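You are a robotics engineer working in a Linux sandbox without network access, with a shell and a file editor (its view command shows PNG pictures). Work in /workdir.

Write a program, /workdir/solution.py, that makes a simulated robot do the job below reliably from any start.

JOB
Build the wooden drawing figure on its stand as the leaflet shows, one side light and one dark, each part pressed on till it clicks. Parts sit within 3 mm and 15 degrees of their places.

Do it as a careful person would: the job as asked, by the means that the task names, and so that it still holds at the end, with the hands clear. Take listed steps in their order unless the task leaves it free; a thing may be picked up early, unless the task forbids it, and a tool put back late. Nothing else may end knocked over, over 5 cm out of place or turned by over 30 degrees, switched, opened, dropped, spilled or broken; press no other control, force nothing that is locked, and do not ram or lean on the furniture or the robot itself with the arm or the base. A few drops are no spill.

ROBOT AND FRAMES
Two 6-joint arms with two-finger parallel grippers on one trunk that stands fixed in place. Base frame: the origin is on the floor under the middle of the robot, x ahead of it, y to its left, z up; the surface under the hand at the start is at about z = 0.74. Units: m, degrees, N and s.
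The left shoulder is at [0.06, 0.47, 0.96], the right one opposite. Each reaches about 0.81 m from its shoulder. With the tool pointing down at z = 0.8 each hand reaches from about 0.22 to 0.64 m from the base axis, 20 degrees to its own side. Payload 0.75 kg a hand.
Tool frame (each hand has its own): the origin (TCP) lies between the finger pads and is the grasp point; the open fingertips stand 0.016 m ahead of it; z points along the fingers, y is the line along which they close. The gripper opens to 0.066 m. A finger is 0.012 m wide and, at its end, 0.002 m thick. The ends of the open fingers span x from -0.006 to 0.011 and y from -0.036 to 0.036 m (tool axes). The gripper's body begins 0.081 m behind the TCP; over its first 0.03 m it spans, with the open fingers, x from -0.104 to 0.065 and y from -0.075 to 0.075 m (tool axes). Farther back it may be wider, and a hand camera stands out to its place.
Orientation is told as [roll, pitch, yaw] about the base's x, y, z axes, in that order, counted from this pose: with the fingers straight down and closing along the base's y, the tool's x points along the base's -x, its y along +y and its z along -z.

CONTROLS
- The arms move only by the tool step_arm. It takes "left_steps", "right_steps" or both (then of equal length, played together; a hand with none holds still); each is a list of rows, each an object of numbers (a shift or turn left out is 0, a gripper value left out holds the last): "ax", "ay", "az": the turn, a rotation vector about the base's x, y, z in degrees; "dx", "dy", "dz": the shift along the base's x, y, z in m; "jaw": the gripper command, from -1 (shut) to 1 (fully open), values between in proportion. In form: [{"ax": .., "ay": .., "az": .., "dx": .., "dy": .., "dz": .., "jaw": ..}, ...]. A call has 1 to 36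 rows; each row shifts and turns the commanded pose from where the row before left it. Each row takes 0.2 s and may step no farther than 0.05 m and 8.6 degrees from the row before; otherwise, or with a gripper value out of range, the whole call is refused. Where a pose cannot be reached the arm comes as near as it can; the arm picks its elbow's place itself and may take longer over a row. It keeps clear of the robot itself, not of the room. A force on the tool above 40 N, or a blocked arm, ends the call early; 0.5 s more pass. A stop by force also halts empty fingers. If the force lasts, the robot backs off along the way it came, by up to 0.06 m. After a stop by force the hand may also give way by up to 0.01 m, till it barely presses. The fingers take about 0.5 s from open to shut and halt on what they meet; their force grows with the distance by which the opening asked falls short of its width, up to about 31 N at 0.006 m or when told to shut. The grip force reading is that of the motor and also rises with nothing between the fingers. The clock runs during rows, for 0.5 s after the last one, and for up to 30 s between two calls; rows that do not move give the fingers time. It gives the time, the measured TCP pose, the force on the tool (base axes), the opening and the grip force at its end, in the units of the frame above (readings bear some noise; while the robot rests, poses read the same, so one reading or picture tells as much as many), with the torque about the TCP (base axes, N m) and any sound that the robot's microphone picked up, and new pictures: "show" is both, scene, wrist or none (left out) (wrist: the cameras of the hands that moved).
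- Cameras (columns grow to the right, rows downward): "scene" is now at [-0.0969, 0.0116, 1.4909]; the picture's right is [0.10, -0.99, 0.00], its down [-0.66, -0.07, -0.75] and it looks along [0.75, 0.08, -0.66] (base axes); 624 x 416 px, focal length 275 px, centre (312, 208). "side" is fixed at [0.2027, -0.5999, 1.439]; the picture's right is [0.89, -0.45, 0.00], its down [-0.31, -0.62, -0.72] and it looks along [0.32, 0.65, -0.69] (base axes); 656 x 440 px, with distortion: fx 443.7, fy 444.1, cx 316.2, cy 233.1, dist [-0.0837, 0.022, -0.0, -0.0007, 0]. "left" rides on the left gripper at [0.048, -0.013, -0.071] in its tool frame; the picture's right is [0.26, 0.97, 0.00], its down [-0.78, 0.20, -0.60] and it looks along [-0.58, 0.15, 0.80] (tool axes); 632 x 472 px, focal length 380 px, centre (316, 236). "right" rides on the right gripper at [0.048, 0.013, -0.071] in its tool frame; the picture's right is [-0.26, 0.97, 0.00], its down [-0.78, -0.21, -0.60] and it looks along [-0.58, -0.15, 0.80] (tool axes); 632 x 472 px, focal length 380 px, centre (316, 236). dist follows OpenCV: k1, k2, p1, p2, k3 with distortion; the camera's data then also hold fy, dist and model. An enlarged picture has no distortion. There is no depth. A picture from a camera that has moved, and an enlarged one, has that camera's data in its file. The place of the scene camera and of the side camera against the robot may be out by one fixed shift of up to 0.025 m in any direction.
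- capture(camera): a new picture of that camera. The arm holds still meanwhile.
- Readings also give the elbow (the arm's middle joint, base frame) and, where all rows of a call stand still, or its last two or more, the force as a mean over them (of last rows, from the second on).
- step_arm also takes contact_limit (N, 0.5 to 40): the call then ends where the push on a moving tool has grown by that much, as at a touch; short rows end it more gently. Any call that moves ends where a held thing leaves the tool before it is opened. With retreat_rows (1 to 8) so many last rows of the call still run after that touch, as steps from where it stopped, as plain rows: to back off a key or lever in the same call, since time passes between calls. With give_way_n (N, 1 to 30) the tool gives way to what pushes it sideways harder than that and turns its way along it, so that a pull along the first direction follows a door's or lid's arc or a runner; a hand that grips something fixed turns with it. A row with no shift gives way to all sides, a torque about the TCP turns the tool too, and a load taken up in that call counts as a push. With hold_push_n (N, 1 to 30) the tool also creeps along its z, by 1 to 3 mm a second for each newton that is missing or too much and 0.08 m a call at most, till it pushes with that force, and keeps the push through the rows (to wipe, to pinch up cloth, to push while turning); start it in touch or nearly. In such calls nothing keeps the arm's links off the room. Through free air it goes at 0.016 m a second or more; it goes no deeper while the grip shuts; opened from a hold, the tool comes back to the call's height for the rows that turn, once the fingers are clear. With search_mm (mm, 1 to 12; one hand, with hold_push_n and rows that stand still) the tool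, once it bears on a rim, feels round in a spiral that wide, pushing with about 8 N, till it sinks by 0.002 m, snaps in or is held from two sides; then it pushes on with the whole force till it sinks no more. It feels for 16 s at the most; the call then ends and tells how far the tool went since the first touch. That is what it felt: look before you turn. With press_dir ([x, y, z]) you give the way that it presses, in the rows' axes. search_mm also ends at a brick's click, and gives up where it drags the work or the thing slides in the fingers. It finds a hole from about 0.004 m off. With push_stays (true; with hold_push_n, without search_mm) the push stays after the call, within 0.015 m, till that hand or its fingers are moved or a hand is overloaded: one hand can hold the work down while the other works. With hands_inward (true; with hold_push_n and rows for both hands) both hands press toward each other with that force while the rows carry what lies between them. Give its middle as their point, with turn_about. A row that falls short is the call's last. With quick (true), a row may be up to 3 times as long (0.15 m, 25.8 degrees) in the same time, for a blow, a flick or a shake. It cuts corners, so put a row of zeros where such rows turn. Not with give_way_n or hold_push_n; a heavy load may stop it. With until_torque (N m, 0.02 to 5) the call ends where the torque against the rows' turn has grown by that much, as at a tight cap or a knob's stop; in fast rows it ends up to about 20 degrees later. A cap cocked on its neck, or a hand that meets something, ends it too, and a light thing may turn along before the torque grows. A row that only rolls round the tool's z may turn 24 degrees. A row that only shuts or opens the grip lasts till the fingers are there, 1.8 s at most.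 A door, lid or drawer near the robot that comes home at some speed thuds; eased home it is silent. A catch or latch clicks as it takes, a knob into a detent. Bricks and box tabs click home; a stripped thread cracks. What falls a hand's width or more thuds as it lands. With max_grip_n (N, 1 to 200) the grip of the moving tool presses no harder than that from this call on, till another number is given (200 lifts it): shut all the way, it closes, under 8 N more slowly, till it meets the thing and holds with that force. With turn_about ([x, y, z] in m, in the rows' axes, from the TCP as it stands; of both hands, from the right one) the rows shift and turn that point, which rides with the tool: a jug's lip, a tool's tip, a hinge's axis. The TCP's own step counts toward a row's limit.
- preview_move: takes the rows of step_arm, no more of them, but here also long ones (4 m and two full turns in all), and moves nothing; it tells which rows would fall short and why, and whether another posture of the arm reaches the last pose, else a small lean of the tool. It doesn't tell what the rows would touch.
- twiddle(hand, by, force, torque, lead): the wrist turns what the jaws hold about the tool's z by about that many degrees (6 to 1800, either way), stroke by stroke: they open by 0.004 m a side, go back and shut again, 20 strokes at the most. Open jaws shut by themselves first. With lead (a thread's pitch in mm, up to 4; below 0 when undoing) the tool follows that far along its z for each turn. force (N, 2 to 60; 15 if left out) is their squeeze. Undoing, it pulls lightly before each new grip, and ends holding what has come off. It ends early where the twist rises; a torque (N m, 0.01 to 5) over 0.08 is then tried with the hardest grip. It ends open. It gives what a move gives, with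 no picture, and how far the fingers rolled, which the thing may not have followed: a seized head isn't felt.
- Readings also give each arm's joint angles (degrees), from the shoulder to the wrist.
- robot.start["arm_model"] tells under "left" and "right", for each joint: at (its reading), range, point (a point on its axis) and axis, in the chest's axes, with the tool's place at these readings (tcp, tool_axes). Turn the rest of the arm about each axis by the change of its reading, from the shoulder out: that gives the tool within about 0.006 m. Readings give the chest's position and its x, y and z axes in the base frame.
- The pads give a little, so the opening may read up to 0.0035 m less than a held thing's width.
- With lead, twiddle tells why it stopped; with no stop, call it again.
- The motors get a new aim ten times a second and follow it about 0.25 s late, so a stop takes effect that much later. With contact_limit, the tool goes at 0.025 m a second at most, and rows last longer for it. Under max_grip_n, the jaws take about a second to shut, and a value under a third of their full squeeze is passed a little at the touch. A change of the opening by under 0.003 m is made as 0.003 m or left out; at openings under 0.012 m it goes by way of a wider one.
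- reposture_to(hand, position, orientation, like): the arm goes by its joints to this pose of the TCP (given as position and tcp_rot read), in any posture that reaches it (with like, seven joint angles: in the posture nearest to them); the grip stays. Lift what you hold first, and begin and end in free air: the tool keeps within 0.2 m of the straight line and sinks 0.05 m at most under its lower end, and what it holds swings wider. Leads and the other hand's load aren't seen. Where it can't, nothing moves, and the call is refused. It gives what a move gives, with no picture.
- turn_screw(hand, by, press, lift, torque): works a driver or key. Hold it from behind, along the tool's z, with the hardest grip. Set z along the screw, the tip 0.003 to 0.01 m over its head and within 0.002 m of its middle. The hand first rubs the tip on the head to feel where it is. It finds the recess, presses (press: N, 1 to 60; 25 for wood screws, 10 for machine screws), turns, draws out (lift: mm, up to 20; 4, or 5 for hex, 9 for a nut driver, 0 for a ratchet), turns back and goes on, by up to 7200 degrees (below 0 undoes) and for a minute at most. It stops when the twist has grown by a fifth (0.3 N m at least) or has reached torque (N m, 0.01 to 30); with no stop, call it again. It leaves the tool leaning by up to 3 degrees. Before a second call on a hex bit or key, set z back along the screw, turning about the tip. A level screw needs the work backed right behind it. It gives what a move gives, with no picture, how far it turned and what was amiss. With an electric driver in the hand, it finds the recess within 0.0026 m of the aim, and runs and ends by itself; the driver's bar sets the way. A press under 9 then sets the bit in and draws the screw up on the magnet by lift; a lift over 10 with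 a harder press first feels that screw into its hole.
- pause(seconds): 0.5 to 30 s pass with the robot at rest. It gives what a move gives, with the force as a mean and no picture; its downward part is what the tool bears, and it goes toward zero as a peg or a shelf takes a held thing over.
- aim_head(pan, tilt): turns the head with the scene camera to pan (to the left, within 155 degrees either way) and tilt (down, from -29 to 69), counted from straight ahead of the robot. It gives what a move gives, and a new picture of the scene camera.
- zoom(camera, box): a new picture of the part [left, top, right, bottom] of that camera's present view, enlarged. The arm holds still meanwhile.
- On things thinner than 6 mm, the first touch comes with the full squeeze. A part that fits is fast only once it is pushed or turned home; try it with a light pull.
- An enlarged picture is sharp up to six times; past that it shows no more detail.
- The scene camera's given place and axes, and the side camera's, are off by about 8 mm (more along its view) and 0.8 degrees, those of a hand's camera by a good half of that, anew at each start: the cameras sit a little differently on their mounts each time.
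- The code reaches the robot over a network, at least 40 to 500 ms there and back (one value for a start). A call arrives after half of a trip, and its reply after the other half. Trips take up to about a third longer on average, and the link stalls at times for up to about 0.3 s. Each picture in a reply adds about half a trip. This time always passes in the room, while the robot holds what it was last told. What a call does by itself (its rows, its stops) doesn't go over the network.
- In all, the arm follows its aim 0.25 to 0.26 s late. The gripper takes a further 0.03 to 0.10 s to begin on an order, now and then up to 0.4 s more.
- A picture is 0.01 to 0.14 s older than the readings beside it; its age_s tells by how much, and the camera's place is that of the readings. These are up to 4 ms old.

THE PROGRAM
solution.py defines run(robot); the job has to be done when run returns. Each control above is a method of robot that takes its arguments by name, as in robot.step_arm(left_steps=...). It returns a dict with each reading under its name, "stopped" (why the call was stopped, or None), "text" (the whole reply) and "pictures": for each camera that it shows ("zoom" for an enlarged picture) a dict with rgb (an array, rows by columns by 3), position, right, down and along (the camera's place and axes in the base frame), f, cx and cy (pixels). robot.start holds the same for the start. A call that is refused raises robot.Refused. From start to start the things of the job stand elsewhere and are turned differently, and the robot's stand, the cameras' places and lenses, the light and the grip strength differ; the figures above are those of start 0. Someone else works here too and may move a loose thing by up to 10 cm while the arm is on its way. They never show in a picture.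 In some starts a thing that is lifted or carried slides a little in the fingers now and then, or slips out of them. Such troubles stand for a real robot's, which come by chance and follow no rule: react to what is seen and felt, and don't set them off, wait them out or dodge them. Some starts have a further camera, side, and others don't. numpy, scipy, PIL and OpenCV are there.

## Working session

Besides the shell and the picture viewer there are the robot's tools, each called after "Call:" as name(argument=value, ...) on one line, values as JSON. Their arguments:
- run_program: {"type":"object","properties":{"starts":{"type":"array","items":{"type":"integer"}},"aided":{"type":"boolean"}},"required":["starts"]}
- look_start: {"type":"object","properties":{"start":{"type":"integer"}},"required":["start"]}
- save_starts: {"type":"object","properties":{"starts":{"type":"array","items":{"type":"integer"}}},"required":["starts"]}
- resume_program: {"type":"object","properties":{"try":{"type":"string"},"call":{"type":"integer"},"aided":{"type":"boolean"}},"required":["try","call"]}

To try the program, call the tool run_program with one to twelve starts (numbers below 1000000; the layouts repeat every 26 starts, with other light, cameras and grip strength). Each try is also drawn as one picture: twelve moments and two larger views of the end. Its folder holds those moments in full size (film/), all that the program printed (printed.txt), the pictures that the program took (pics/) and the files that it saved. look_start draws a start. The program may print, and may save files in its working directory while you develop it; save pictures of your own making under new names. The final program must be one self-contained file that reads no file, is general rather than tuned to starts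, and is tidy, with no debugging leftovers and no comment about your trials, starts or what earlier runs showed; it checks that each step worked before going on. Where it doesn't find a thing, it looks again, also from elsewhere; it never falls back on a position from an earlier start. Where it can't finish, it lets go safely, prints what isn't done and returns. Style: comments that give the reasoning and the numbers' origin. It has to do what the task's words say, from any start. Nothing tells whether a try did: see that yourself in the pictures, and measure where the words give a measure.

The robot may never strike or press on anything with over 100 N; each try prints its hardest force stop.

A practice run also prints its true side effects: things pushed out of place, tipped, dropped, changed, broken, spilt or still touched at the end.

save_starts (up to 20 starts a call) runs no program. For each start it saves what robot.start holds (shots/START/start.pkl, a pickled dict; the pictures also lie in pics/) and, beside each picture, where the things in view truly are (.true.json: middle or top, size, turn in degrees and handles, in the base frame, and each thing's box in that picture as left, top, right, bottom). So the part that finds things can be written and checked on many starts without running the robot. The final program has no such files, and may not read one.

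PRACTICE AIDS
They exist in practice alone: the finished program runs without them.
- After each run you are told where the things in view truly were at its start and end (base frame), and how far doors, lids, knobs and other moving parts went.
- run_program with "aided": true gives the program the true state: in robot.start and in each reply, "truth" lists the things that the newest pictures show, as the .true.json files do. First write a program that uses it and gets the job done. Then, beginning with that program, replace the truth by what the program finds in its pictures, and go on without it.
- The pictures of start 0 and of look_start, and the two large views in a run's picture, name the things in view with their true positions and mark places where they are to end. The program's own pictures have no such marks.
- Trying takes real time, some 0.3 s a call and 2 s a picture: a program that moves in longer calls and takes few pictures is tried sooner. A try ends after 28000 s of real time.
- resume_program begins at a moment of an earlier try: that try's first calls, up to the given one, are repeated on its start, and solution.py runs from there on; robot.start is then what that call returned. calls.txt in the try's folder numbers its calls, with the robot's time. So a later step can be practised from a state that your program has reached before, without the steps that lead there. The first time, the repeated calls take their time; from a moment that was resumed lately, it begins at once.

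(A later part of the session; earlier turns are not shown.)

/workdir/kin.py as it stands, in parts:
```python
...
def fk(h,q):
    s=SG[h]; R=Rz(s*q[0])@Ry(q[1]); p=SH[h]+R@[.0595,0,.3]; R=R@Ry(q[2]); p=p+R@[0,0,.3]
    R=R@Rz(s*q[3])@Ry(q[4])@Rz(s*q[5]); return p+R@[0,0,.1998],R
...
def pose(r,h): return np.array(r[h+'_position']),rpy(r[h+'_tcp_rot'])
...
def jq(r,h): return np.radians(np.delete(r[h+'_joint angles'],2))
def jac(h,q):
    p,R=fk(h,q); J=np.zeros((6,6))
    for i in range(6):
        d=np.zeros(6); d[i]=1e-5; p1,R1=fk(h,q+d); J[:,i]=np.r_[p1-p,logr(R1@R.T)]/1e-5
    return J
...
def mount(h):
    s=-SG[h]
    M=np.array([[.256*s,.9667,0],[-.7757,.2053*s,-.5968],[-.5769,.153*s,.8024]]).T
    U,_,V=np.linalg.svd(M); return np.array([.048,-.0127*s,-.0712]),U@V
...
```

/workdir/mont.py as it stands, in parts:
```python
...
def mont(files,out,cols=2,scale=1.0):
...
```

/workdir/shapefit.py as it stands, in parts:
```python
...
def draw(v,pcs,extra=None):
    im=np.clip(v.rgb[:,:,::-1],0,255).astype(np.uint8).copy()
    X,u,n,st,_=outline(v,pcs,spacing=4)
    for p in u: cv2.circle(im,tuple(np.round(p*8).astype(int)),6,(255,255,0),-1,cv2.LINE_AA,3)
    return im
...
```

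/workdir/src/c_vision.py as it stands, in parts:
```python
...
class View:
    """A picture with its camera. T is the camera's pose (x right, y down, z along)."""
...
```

View /workdir/v/a.png

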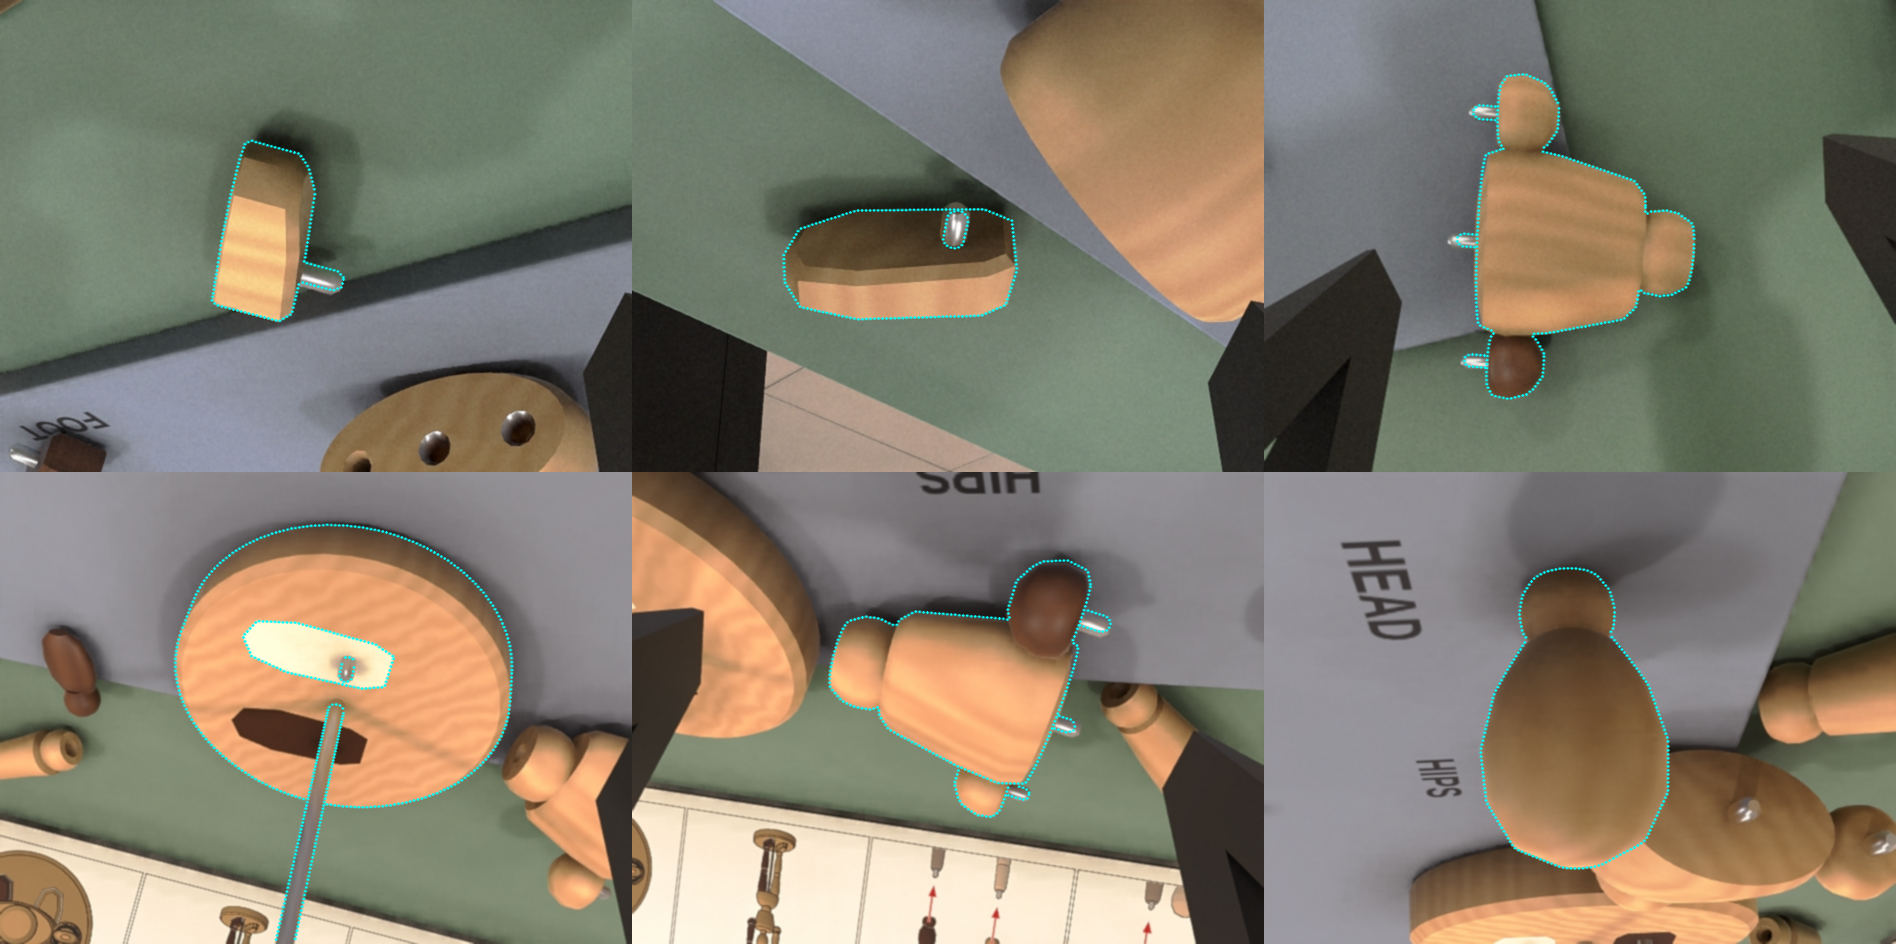

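```bash
cd /workdir; cat > a6.py <<'EOF'
from kin import *
def lev(q):
    a=q[1]; b=q[1]+q[2]; _,R=fk('right',np.r_[0,q[1:]]); 
    return np.array([.3*np.sin(a)+.06*np.cos(a),np.sin(b),R[0,2]])
for st in (7,8):
  for h in ('left','right'):
    o=pickle.load(open(f'runs/007_start{st}/fr.pkl','rb')); n=len(o)//4
    for k in range(4):
        x=o[k*n:k*n+n]; e=np.degrees([a[0][h]-jq(a[2],h) for a in x]); sg=np.array([1,-1,1,1,-1,1])
        up=e[[3,4,5,23,24,25,26,27,28,30]].mean(0); dn=e[list(range(10,19))+[29]].mean(0)
        tau=np.array([jac(h,jq(a[2],h))[:3,:3].T@a[2][h+'_mean force'] for a in x]); tu=tau[[3,4,5,23,24,25,26,27,28,30]].mean(0); td=tau[list(range(10,19))+[29]].mean(0)
        print(st,h[0],k,np.round(lev(x[0][0][h]),2),'c',np.round((up+dn)/2,2),'w',np.round((up-dn)/2*sg,2),'tc',np.round((tu+td)/2,1),'tw',np.round((tu-td)/2*sg[:3],1))
EOF
python3 a6.py
cat > fingerfit.py <<'EOF'
from shapefit import *
from kin import rpy,mount
from scipy.optimize import least_squares
def finger(p,g,s,L=.03):
    x0,w,kx1,kx2,y0,t,ki,ko,zt=p; V=[]
    for d in (0,L):
        for x in (x0+w+kx1*d,x0-w-kx2*d):
            for y in (y0+ki*d,y0+t+ko*d): V.append([x,s*(g/2+y),zt-d])
    return np.array(V)
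D=[]
for s in list(range(20))+list(range(26,46)):
    d=pickle.load(open(f'shots/{s}/start.pkl','rb'))
    for h in('left','right'): D.append((h,s,d['pictures'][h],d[h+'_finger_gap']))
for n,k,r in pickle.load(open('runs/008_start4/log.pkl','rb'))[1:]:
    if 'left' in r.get('pictures',{}): D.append(('left',4,r['pictures']['left'],r['left_finger_gap']))
p=np.array([0,.0055,.36,.36,0,.002,.15,.47,.016]); 
ims=[]
for h,s,pic,g in D[-5:]+D[:7]:
    v=View(pic); t,M=mount(h); v.T=pose(M,t); im=draw(v,[(finger(p,g,s),'x') for s in(1,-1)]); ims.append(np.clip(im[90:300,100:520]*1.6,0,255).astype(np.uint8))
mont(ims,'v/a.png',4)
EOF
python3 fingerfit.py
```

```text
7 l 0 [0.1 0.7 0.4] c [-0.04 -0.85 -0.45  0.27  0.19  0.12] w [0.37 0.58 0.5  0.27 0.18 0.3 ] tc [-0.1  0.4  0.2] tw [-1.7 -0.8 -1.7]
7 l 1 [0.08 0.73 0.01] c [-0.02 -0.69 -0.47  0.12 -0.07  0.01] w [0.21 0.42 0.38 0.06 0.1  0.08] tc [-0.   0.3  0.1] tw [-0.3  0.2 -2.6]
7 l 2 [0.1  0.98 0.39] c [ 0.01 -1.01 -0.6   0.53  0.    0.03] w [0.26 0.56 0.4  0.18 0.06 0.18] tc [-0.1  0.5  0.2] tw [-2.2 -0.9 -1.9]
7 l 3 [0.21 0.77 0.69] c [-0.01 -1.19 -0.49  0.71 -0.15 -0.65] w [ 0.3   0.76  0.46  0.38  0.09 -0.17] tc [-0.   0.6  0.1] tw [-1.1 -2.2 -0.9]
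7 r 0 [0.12 0.73 0.62] c [-0.   -0.84 -0.56  0.27  0.2  -0.02] w [0.2  0.58 0.52 0.14 0.05 0.11] tc [-0.1  0.5  0.3] tw [-1.4 -1.  -1.9]
7 r 1 [0.13 0.78 0.01] c [-0.07 -0.9  -0.35 -0.01 -0.16 -0.02] w [0.2  0.53 0.46 0.18 0.2  0.21] tc [-0.   0.4  0.1] tw [-0.3  0.5 -3.2]
7 r 2 [0.1  0.98 0.39] c [-0.05 -0.88 -0.7   0.46  0.09  0.01] w [0.2  0.61 0.53 0.2  0.1  0.18] tc [-0.1  0.5  0.3] tw [-2.3 -0.8 -2.2]
7 r 3 [0.23 0.84 0.71] c [-0.02 -1.26 -0.65  0.15 -0.25 -0.07] w [ 0.06  0.89  0.66  0.63  0.21 -0.68] tc [-0.1  0.7  0.3] tw [-0.1 -0.6 -2.7]
8 l 0 [0.1 0.7 0.4] c [-0.06 -0.8  -0.44  0.25  0.22  0.03] w [0.4  0.48 0.36 0.18 0.16 0.31] tc [-0.1  0.4  0.2] tw [-1.6 -0.7 -1.6]
8 l 1 [0.08 0.73 0.01] c [-0.01 -0.7  -0.39 -0.   -0.04  0.01] w [0.36 0.41 0.46 0.15 0.24 0.31] tc [0.  0.3 0.1] tw [-0.4  0.3 -2.5]
8 l 2 [0.1  0.98 0.39] c [ 0.04 -0.96 -0.44  0.57 -0.01 -0.16] w [0.28 0.63 0.43 0.15 0.08 0.33] tc [-0.1  0.5  0.2] tw [-2.2 -0.9 -1.8]
8 l 3 [0.21 0.77 0.69] c [ 0.02 -1.17 -0.55 -0.04 -0.09  0.15] w [ 0.3   0.79  0.48  0.09  0.13 -0.05] tc [-0.   0.5  0.1] tw [-1.  -1.7 -1.3]
8 r 0 [0.12 0.73 0.62] c [-0.08 -0.94 -0.43  0.36  0.21 -0.19] w [0.21 0.59 0.42 0.11 0.04 0.26] tc [-0.   0.4  0.1] tw [-1.3 -1.2 -1.5]
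8 r 1 [0.13 0.78 0.01] c [ 0.01 -0.88 -0.41  0.1  -0.09  0.07] w [0.24 0.59 0.42 0.13 0.1  0.25] tc [-0.1  0.3  0. ] tw [-0.3  0.2 -2.8]
8 r 2 [0.1  0.98 0.39] c [-0.02 -1.05 -0.4   0.52  0.01 -0.12] w [0.25 0.65 0.53 0.25 0.1  0.26] tc [-0.1  0.6  0.3] tw [-2.2 -0.9 -1.8]
8 r 3 [0.23 0.84 0.71] c [ 0.03 -1.22 -0.65 -0.3  -0.27  0.35] w [ 0.17  0.82  0.54  0.05  0.21 -0.02] tc [0.1 0.7 0.3] tw [-0.1 -0.9 -2.3]
```

View /workdir/v/a.png

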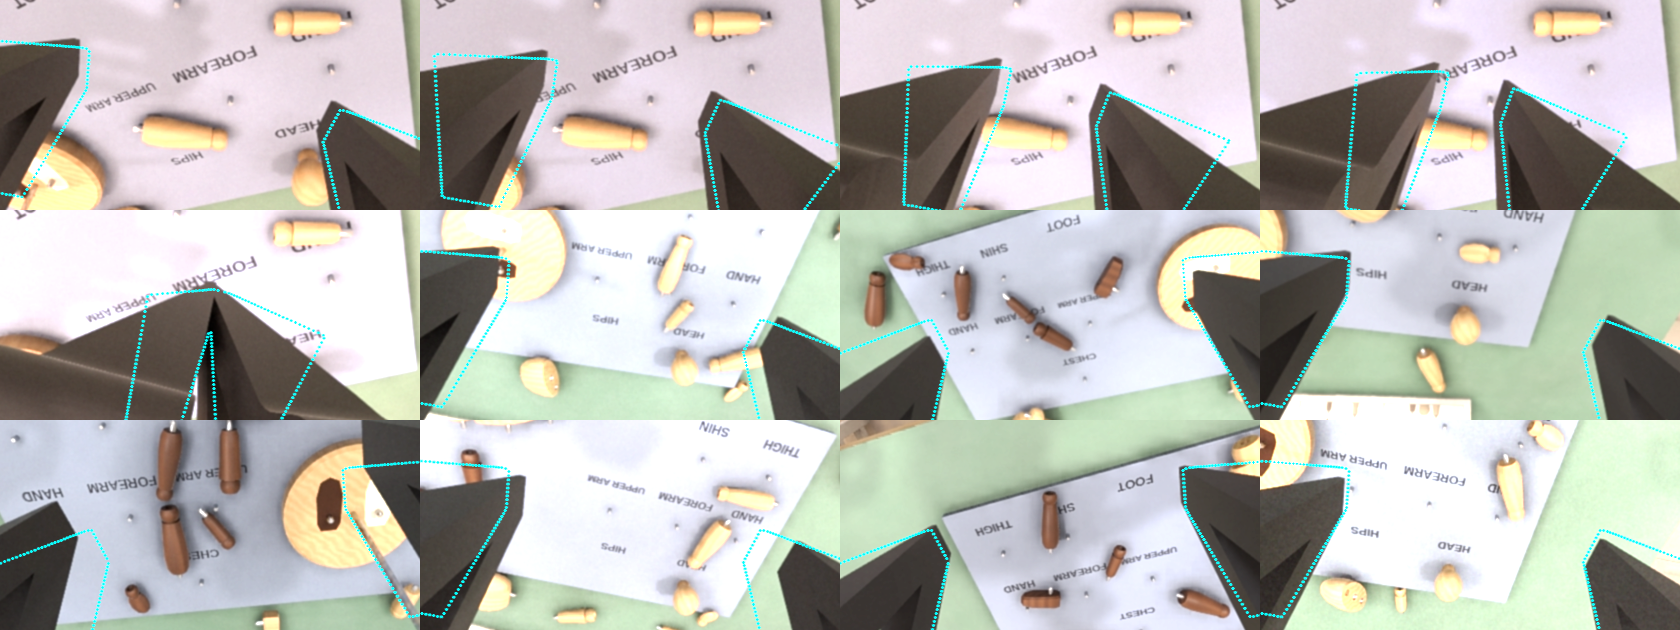

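```bash
cd /workdir && ls -la && cat src/a_geo.py && cat src/c_vision.py
```

```text
total 58740
drwxr-xr-x  8 agent agent     4096 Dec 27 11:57 .
drwxr-xr-x 22 root  root      4096 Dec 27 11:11 ..
-rw-r--r--  1 agent agent      425 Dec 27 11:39 a2.py
-rw-r--r--  1 agent agent      325 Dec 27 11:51 a4.py
-rw-r--r--  1 agent agent     1601 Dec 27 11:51 a5.py
-rw-r--r--  1 agent agent      826 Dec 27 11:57 a6.py
-rw-r--r--  1 agent agent    18544 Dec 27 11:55 ba.pkl
-rw-r--r--  1 agent agent      847 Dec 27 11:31 e1.py
-rw-r--r--  1 agent agent      916 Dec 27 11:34 e2.py
-rw-r--r--  1 agent agent     1410 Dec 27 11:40 e3.py
-rw-r--r--  1 agent agent     1918 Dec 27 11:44 e4.py
-rw-r--r--  1 agent agent      940 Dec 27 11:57 fingerfit.py
-rw-r--r--  1 agent agent 60010905 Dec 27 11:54 fits.pkl
-rw-r--r--  1 agent agent     4170 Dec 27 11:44 kin.py
-rw-r--r--  1 agent agent      745 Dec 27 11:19 mont.py
drwxr-xr-x  2 agent agent     4096 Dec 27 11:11 pics
-rw-r--r--  1 agent agent      993 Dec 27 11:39 plot.py
drwxr-xr-x 18 agent agent     4096 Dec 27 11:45 runs
-rw-r--r--  1 agent agent     2737 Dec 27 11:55 shapeba.py
-rw-r--r--  1 agent agent     2698 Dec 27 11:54 shapefit.py
-rw-r--r--  1 agent agent     2948 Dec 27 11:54 shapes0.py
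drwxr-xr-x 42 agent agent     4096 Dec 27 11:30 shots
-rw-r--r--  1 agent agent     6088 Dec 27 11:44 solution.py
drwxr-xr-x  2 agent agent     4096 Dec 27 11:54 src
-rw-r--r--  1 agent agent      817 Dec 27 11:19 st.py
drwxr-xr-x  3 agent agent     4096 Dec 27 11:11 start0
drwxr-xr-x  2 agent agent     4096 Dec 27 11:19 v
import itertools

import cv2
import numpy as np
from scipy.spatial.transform import Rotation

MM = 1e-3
DEG = np.pi / 180
UP = np.array([0.0, 0.0, 1.0])


# ---------------------------------------------------------------------------
# Poses (4 x 4 matrices)
# ---------------------------------------------------------------------------

def unit(v):
    v = np.asarray(v, float)
    return v / (np.linalg.norm(v, axis=-1, keepdims=True) + 1e-12)


def pose(rot=None, at=(0, 0, 0)):
    out = np.eye(4)
    if rot is not None:
        out[:3, :3] = rot
    out[:3, 3] = at
    return out


def shift(x=0.0, y=0.0, z=0.0):
    return pose(None, (x, y, z))


def turn(vector, about=(0, 0, 0)):
    """The turn by a rotation vector about a point."""
    rot = cv2.Rodrigues(np.array(vector, float))[0]
    return pose(rot, about - rot @ np.asarray(about, float))


def rx(angle):
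    return turn((angle, 0, 0))


def ry(angle):
    return turn((0, angle, 0))


def rz(angle):
    return turn((0, 0, angle))


def rotvec(T):
    return Rotation.from_matrix(T[:3, :3]).as_rotvec()


def inv(T):
    return pose(T[:3, :3].T, -T[:3, :3].T @ T[:3, 3])


def apply(T, points):
    return np.asarray(points, float) @ T[:3, :3].T + T[:3, 3]


def frame(z, x, at=(0, 0, 0)):
    """The pose with this z axis whose x axis is nearest to x."""
    z = unit(z)
    x = unit(np.asarray(x, float) - z * (z @ x))
    return pose(np.column_stack([x, np.cross(z, x), z]), at)


def swing(a, b):
    """The rotation vector of the shortest turn from direction a to b."""
    axis = np.cross(unit(a), unit(b))
    return unit(axis) * np.arctan2(np.linalg.norm(axis), unit(a) @ unit(b))


def angle(a, b):
    return np.linalg.norm(swing(a, b))


def gap(A, B):
    """Distance and angle between two poses."""
    return np.linalg.norm(A[:3, 3] - B[:3, 3]), np.linalg.norm(rotvec(inv(A) @ B))


def blend(A, B, share):
    """The pose that share of the straight way from A to B."""
    rot = turn(rotvec(B @ inv(A)) * share)[:3, :3] @ A[:3, :3]
    return pose(rot, A[:3, 3] + share * (B[:3, 3] - A[:3, 3]))


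# ---------------------------------------------------------------------------
# Pictures and outline fitting
# ---------------------------------------------------------------------------

def ramp(value, low, high):
    return np.clip((value - low) / (high - low), 0, 1)


class View:
    """A picture with its camera. T is the camera's pose (x right, y down, z along)."""

    def __init__(self, picture):
        rot = np.column_stack([picture[k] for k in ("right", "down", "along")])
        self.T = pose(Rotation.from_matrix(rot).as_matrix(), picture["position"])
        self.f = picture["f"]
        # The given centre counts from the picture's corner, array indices from the first pixel's middle.
        self.centre = np.array([picture["cx"], picture["cy"]]) - 0.5
        self.rgb = cv2.GaussianBlur(picture["rgb"].astype(np.float32), (0, 0), 0.8)
        self.size = np.array(self.rgb.shape[1::-1])
        r, g, b = np.moveaxis(np.log(self.rgb + 8), 2, 0)
        # Both woods have red over blue by 0.5 to 0.9 (log); board, table, paper and gripper stay under
        # 0.3. Yellow things are told by their green, which is far over their blue.
        self.wood = ramp(r - b, 0.25, 0.45) * ramp(r - g, 0.0, 0.1) * ramp(g - b - 2 * (r - g), 0.6, 0.35)
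        self.bright = self.rgb[..., 0]

    def project(self, points):
        """Pixels and depths of points."""
        local = apply(inv(self.T), points)
        depth = np.maximum(local[..., 2], 0.005)
        return local[..., :2] / depth[..., None] * self.f + self.centre, depth

    def ray(self, pixels):
        pixels = np.asarray(pixels, float)
        local = np.concatenate([(pixels - self.centre) / self.f, np.ones(pixels.shape[:-1] + (1,))], -1)
        return local @ self.T[:3, :3].T

    def on_plane(self, pixels, z):
        ray = self.ray(pixels)
        return self.T[:3, 3] + ray * ((z - self.T[2, 3]) / ray[..., 2:])

    def holds(self, pixels, border=0):
        return ((pixels > border) & (pixels < self.size - 1 - border)).all(-1)


def sample(image, pixels):
    pixels = pixels.astype(np.float32)
    return cv2.remap(image, pixels[..., 0], pixels[..., 1], cv2.INTER_LINEAR, borderMode=cv2.BORDER_REPLICATE)


class Hull:
    """The outline of one convex piece in a view."""

    def __init__(self, view, points, stuff):
        self.points, self.stuff = points, stuff
        pixels, depth = view.project(points)
        self.index = cv2.convexHull(pixels.astype(np.float32), returnPoints=False)[:, 0]
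        self.corners, self.depth = pixels[self.index], depth[self.index]
        self.edges = np.roll(self.corners, -1, 0) - self.corners
        self.normals = unit(self.edges[:, ::-1] * [1, -1])
        self.offsets = (self.normals * self.corners).sum(1)

    def outside(self, pixels):
        """How far pixels lie outside (below 0: inside)."""
        return (pixels @ self.normals.T - self.offsets).max(1)

    def walk(self, spacing):
        """Evenly spaced outline points: their edges and how far along these they lie."""
        ends = np.cumsum(np.linalg.norm(self.edges, axis=1))
        way = np.arange(spacing / 2, ends[-1], max(spacing, ends[-1] / 300))
        edge = np.searchsorted(ends, way)
        starts = np.r_[0, ends[:-1]]
        return edge, (way - starts[edge]) / (ends - starts)[edge]


def outline(view, pieces, screens=(), spacing=5.0):
    """Points on the visible outline of pieces: their places, pixels, outward normals and stuff.

    A point is left out where another piece hides it, or lies behind it in the same colour.
    Screens only hide; what lies within 3 pixels of them is left out too.
    """
    hulls = [Hull(view, *piece) for piece in pieces]
    covers = hulls + [Hull(view, *piece) for piece in screens]
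    places, normals, stuff, source = [], [], [], []
    for k, hull in enumerate(hulls):
        edge, share = hull.walk(spacing)
        first, second = hull.index[edge], np.roll(hull.index, -1)[edge]
        places.append(hull.points[first] + share[:, None] * (hull.points[second] - hull.points[first]))
        normals.append(hull.normals[edge])
        stuff += [hull.stuff] * len(edge)
        source.append(np.column_stack([np.full(len(edge), k), first, second, share]))
    places, normals, stuff, source = np.vstack(places), np.vstack(normals), np.array(stuff), np.vstack(source)
    pixels, depth = view.project(places)
    keep = view.holds(pixels, 3)
    for k, cover in enumerate(covers):
        near = np.flatnonzero(keep & (source[:, 0] != k) & (pixels > cover.corners.min(0) - 4).all(1)
                              & (pixels < cover.corners.max(0) + 4).all(1))
        near = near[cover.outside(pixels[near] + normals[near]) < (1.0 if k < len(hulls) else 3.0)]
        if not len(near):
            continue
        behind = depth[near] > cover.depth.mean()
        if len(cover.points) > 200 and np.ptp(cover.depth) > 0.03:
            behind = (places[near] - cover.points.mean(0)) @ unit(view.T[:3, 3] - cover.points.mean(0)) < -0.06
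        keep[near[behind | (stuff[near] == cover.stuff)]] = False
    return places[keep], pixels[keep], normals[keep], stuff[keep], source[keep]


def find_edges(view, pixels, normals, stuff, reach):
    """Looks along each normal for the piece's edge: how far out it lies (pixels), and how sure that is."""
    step = max(0.5, reach / 12)
    inset = max(2, int(round(2.0 / step)))
    count = int(np.ceil(reach / step)) + inset
    way = np.arange(-count, count + 1) * step
    line = pixels[:, None] + way[None, :, None] * normals[:, None]
    side = normals[:, None, ::-1] * [1, -1] * max(1.0, step / 2)
    rgb = (sample(view.rgb, line) + sample(view.rgb, line + side) + sample(view.rgb, line - side)) / 3
    wood = sample(view.wood, line)
    span = max(1, int(round(1.0 / step)))
    middle = np.arange(inset, len(way) - inset)
    change = np.linalg.norm(rgb[:, middle + span] - rgb[:, middle - span], axis=2)
    inner, outer = rgb[:, middle - inset], rgb[:, middle + inset]
    level = (inner + outer).mean(2).mean(1, keepdims=True) / 2 + 30
    score = change / level
    # Wood has to lie inside its edge, and better not outside; paint on wood differs from it in brightness.
    wooden = wood[:, middle - inset] * (1 - 0.75 * wood[:, middle + inset])
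    darker = ramp(outer[..., 0] / (inner[..., 0] + 1), 1.2, 1.6) * wood[:, middle - inset] * wood[:, middle + inset]
    paler = ramp(inner[..., 2] / (outer[..., 2] + 1), 1.05, 1.3)
    stuff = stuff[:, None]
    fits = np.where(stuff == "light", wooden, np.where(stuff == "dark", np.maximum(wooden, darker), paler))
    fits = np.where(stuff == "metal", 0.5 * (1 - 0.8 * wood[:, middle - inset]), fits)
    rank = np.sqrt(score) * cv2.blur(fits.astype(np.float32), (3, 1)) * np.exp(-0.5 * (way[middle] / reach) ** 2)
    rows = np.arange(len(pixels))
    best = rank[:, 1:-1].argmax(1) + 1
    sure = ramp(rank[rows, best], 0.04, 0.3)
    for _ in range(2):
        best = np.clip(best - 1 + np.stack([score[rows, best + k] for k in (-1, 0, 1)]).argmax(0), 1, len(middle) - 2)
    before, peak, after = (score[rows, best + k] for k in (-1, 0, 1))
    fine = np.clip(0.5 * (after - before) / np.maximum(2 * peak - before - after, 1e-6), -1, 1)
    return way[middle][best] + fine * step, sure * ramp(peak, 0.03, 0.12)


def slopes(view, places, normals):
    """How far outline points move along their normals (pixels) for each metre that they are shifted."""
    local = apply(inv(view.T), places)
    out = np.column_stack([normals, -(normals * local[:, :2]).sum(1) / local[:, 2]]) * (view.f / local[:, 2:])
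    return out @ view.T[:3, :3].T


def placed(pieces, T):
    return [(apply(T, points), stuff) for points, stuff in pieces]
```

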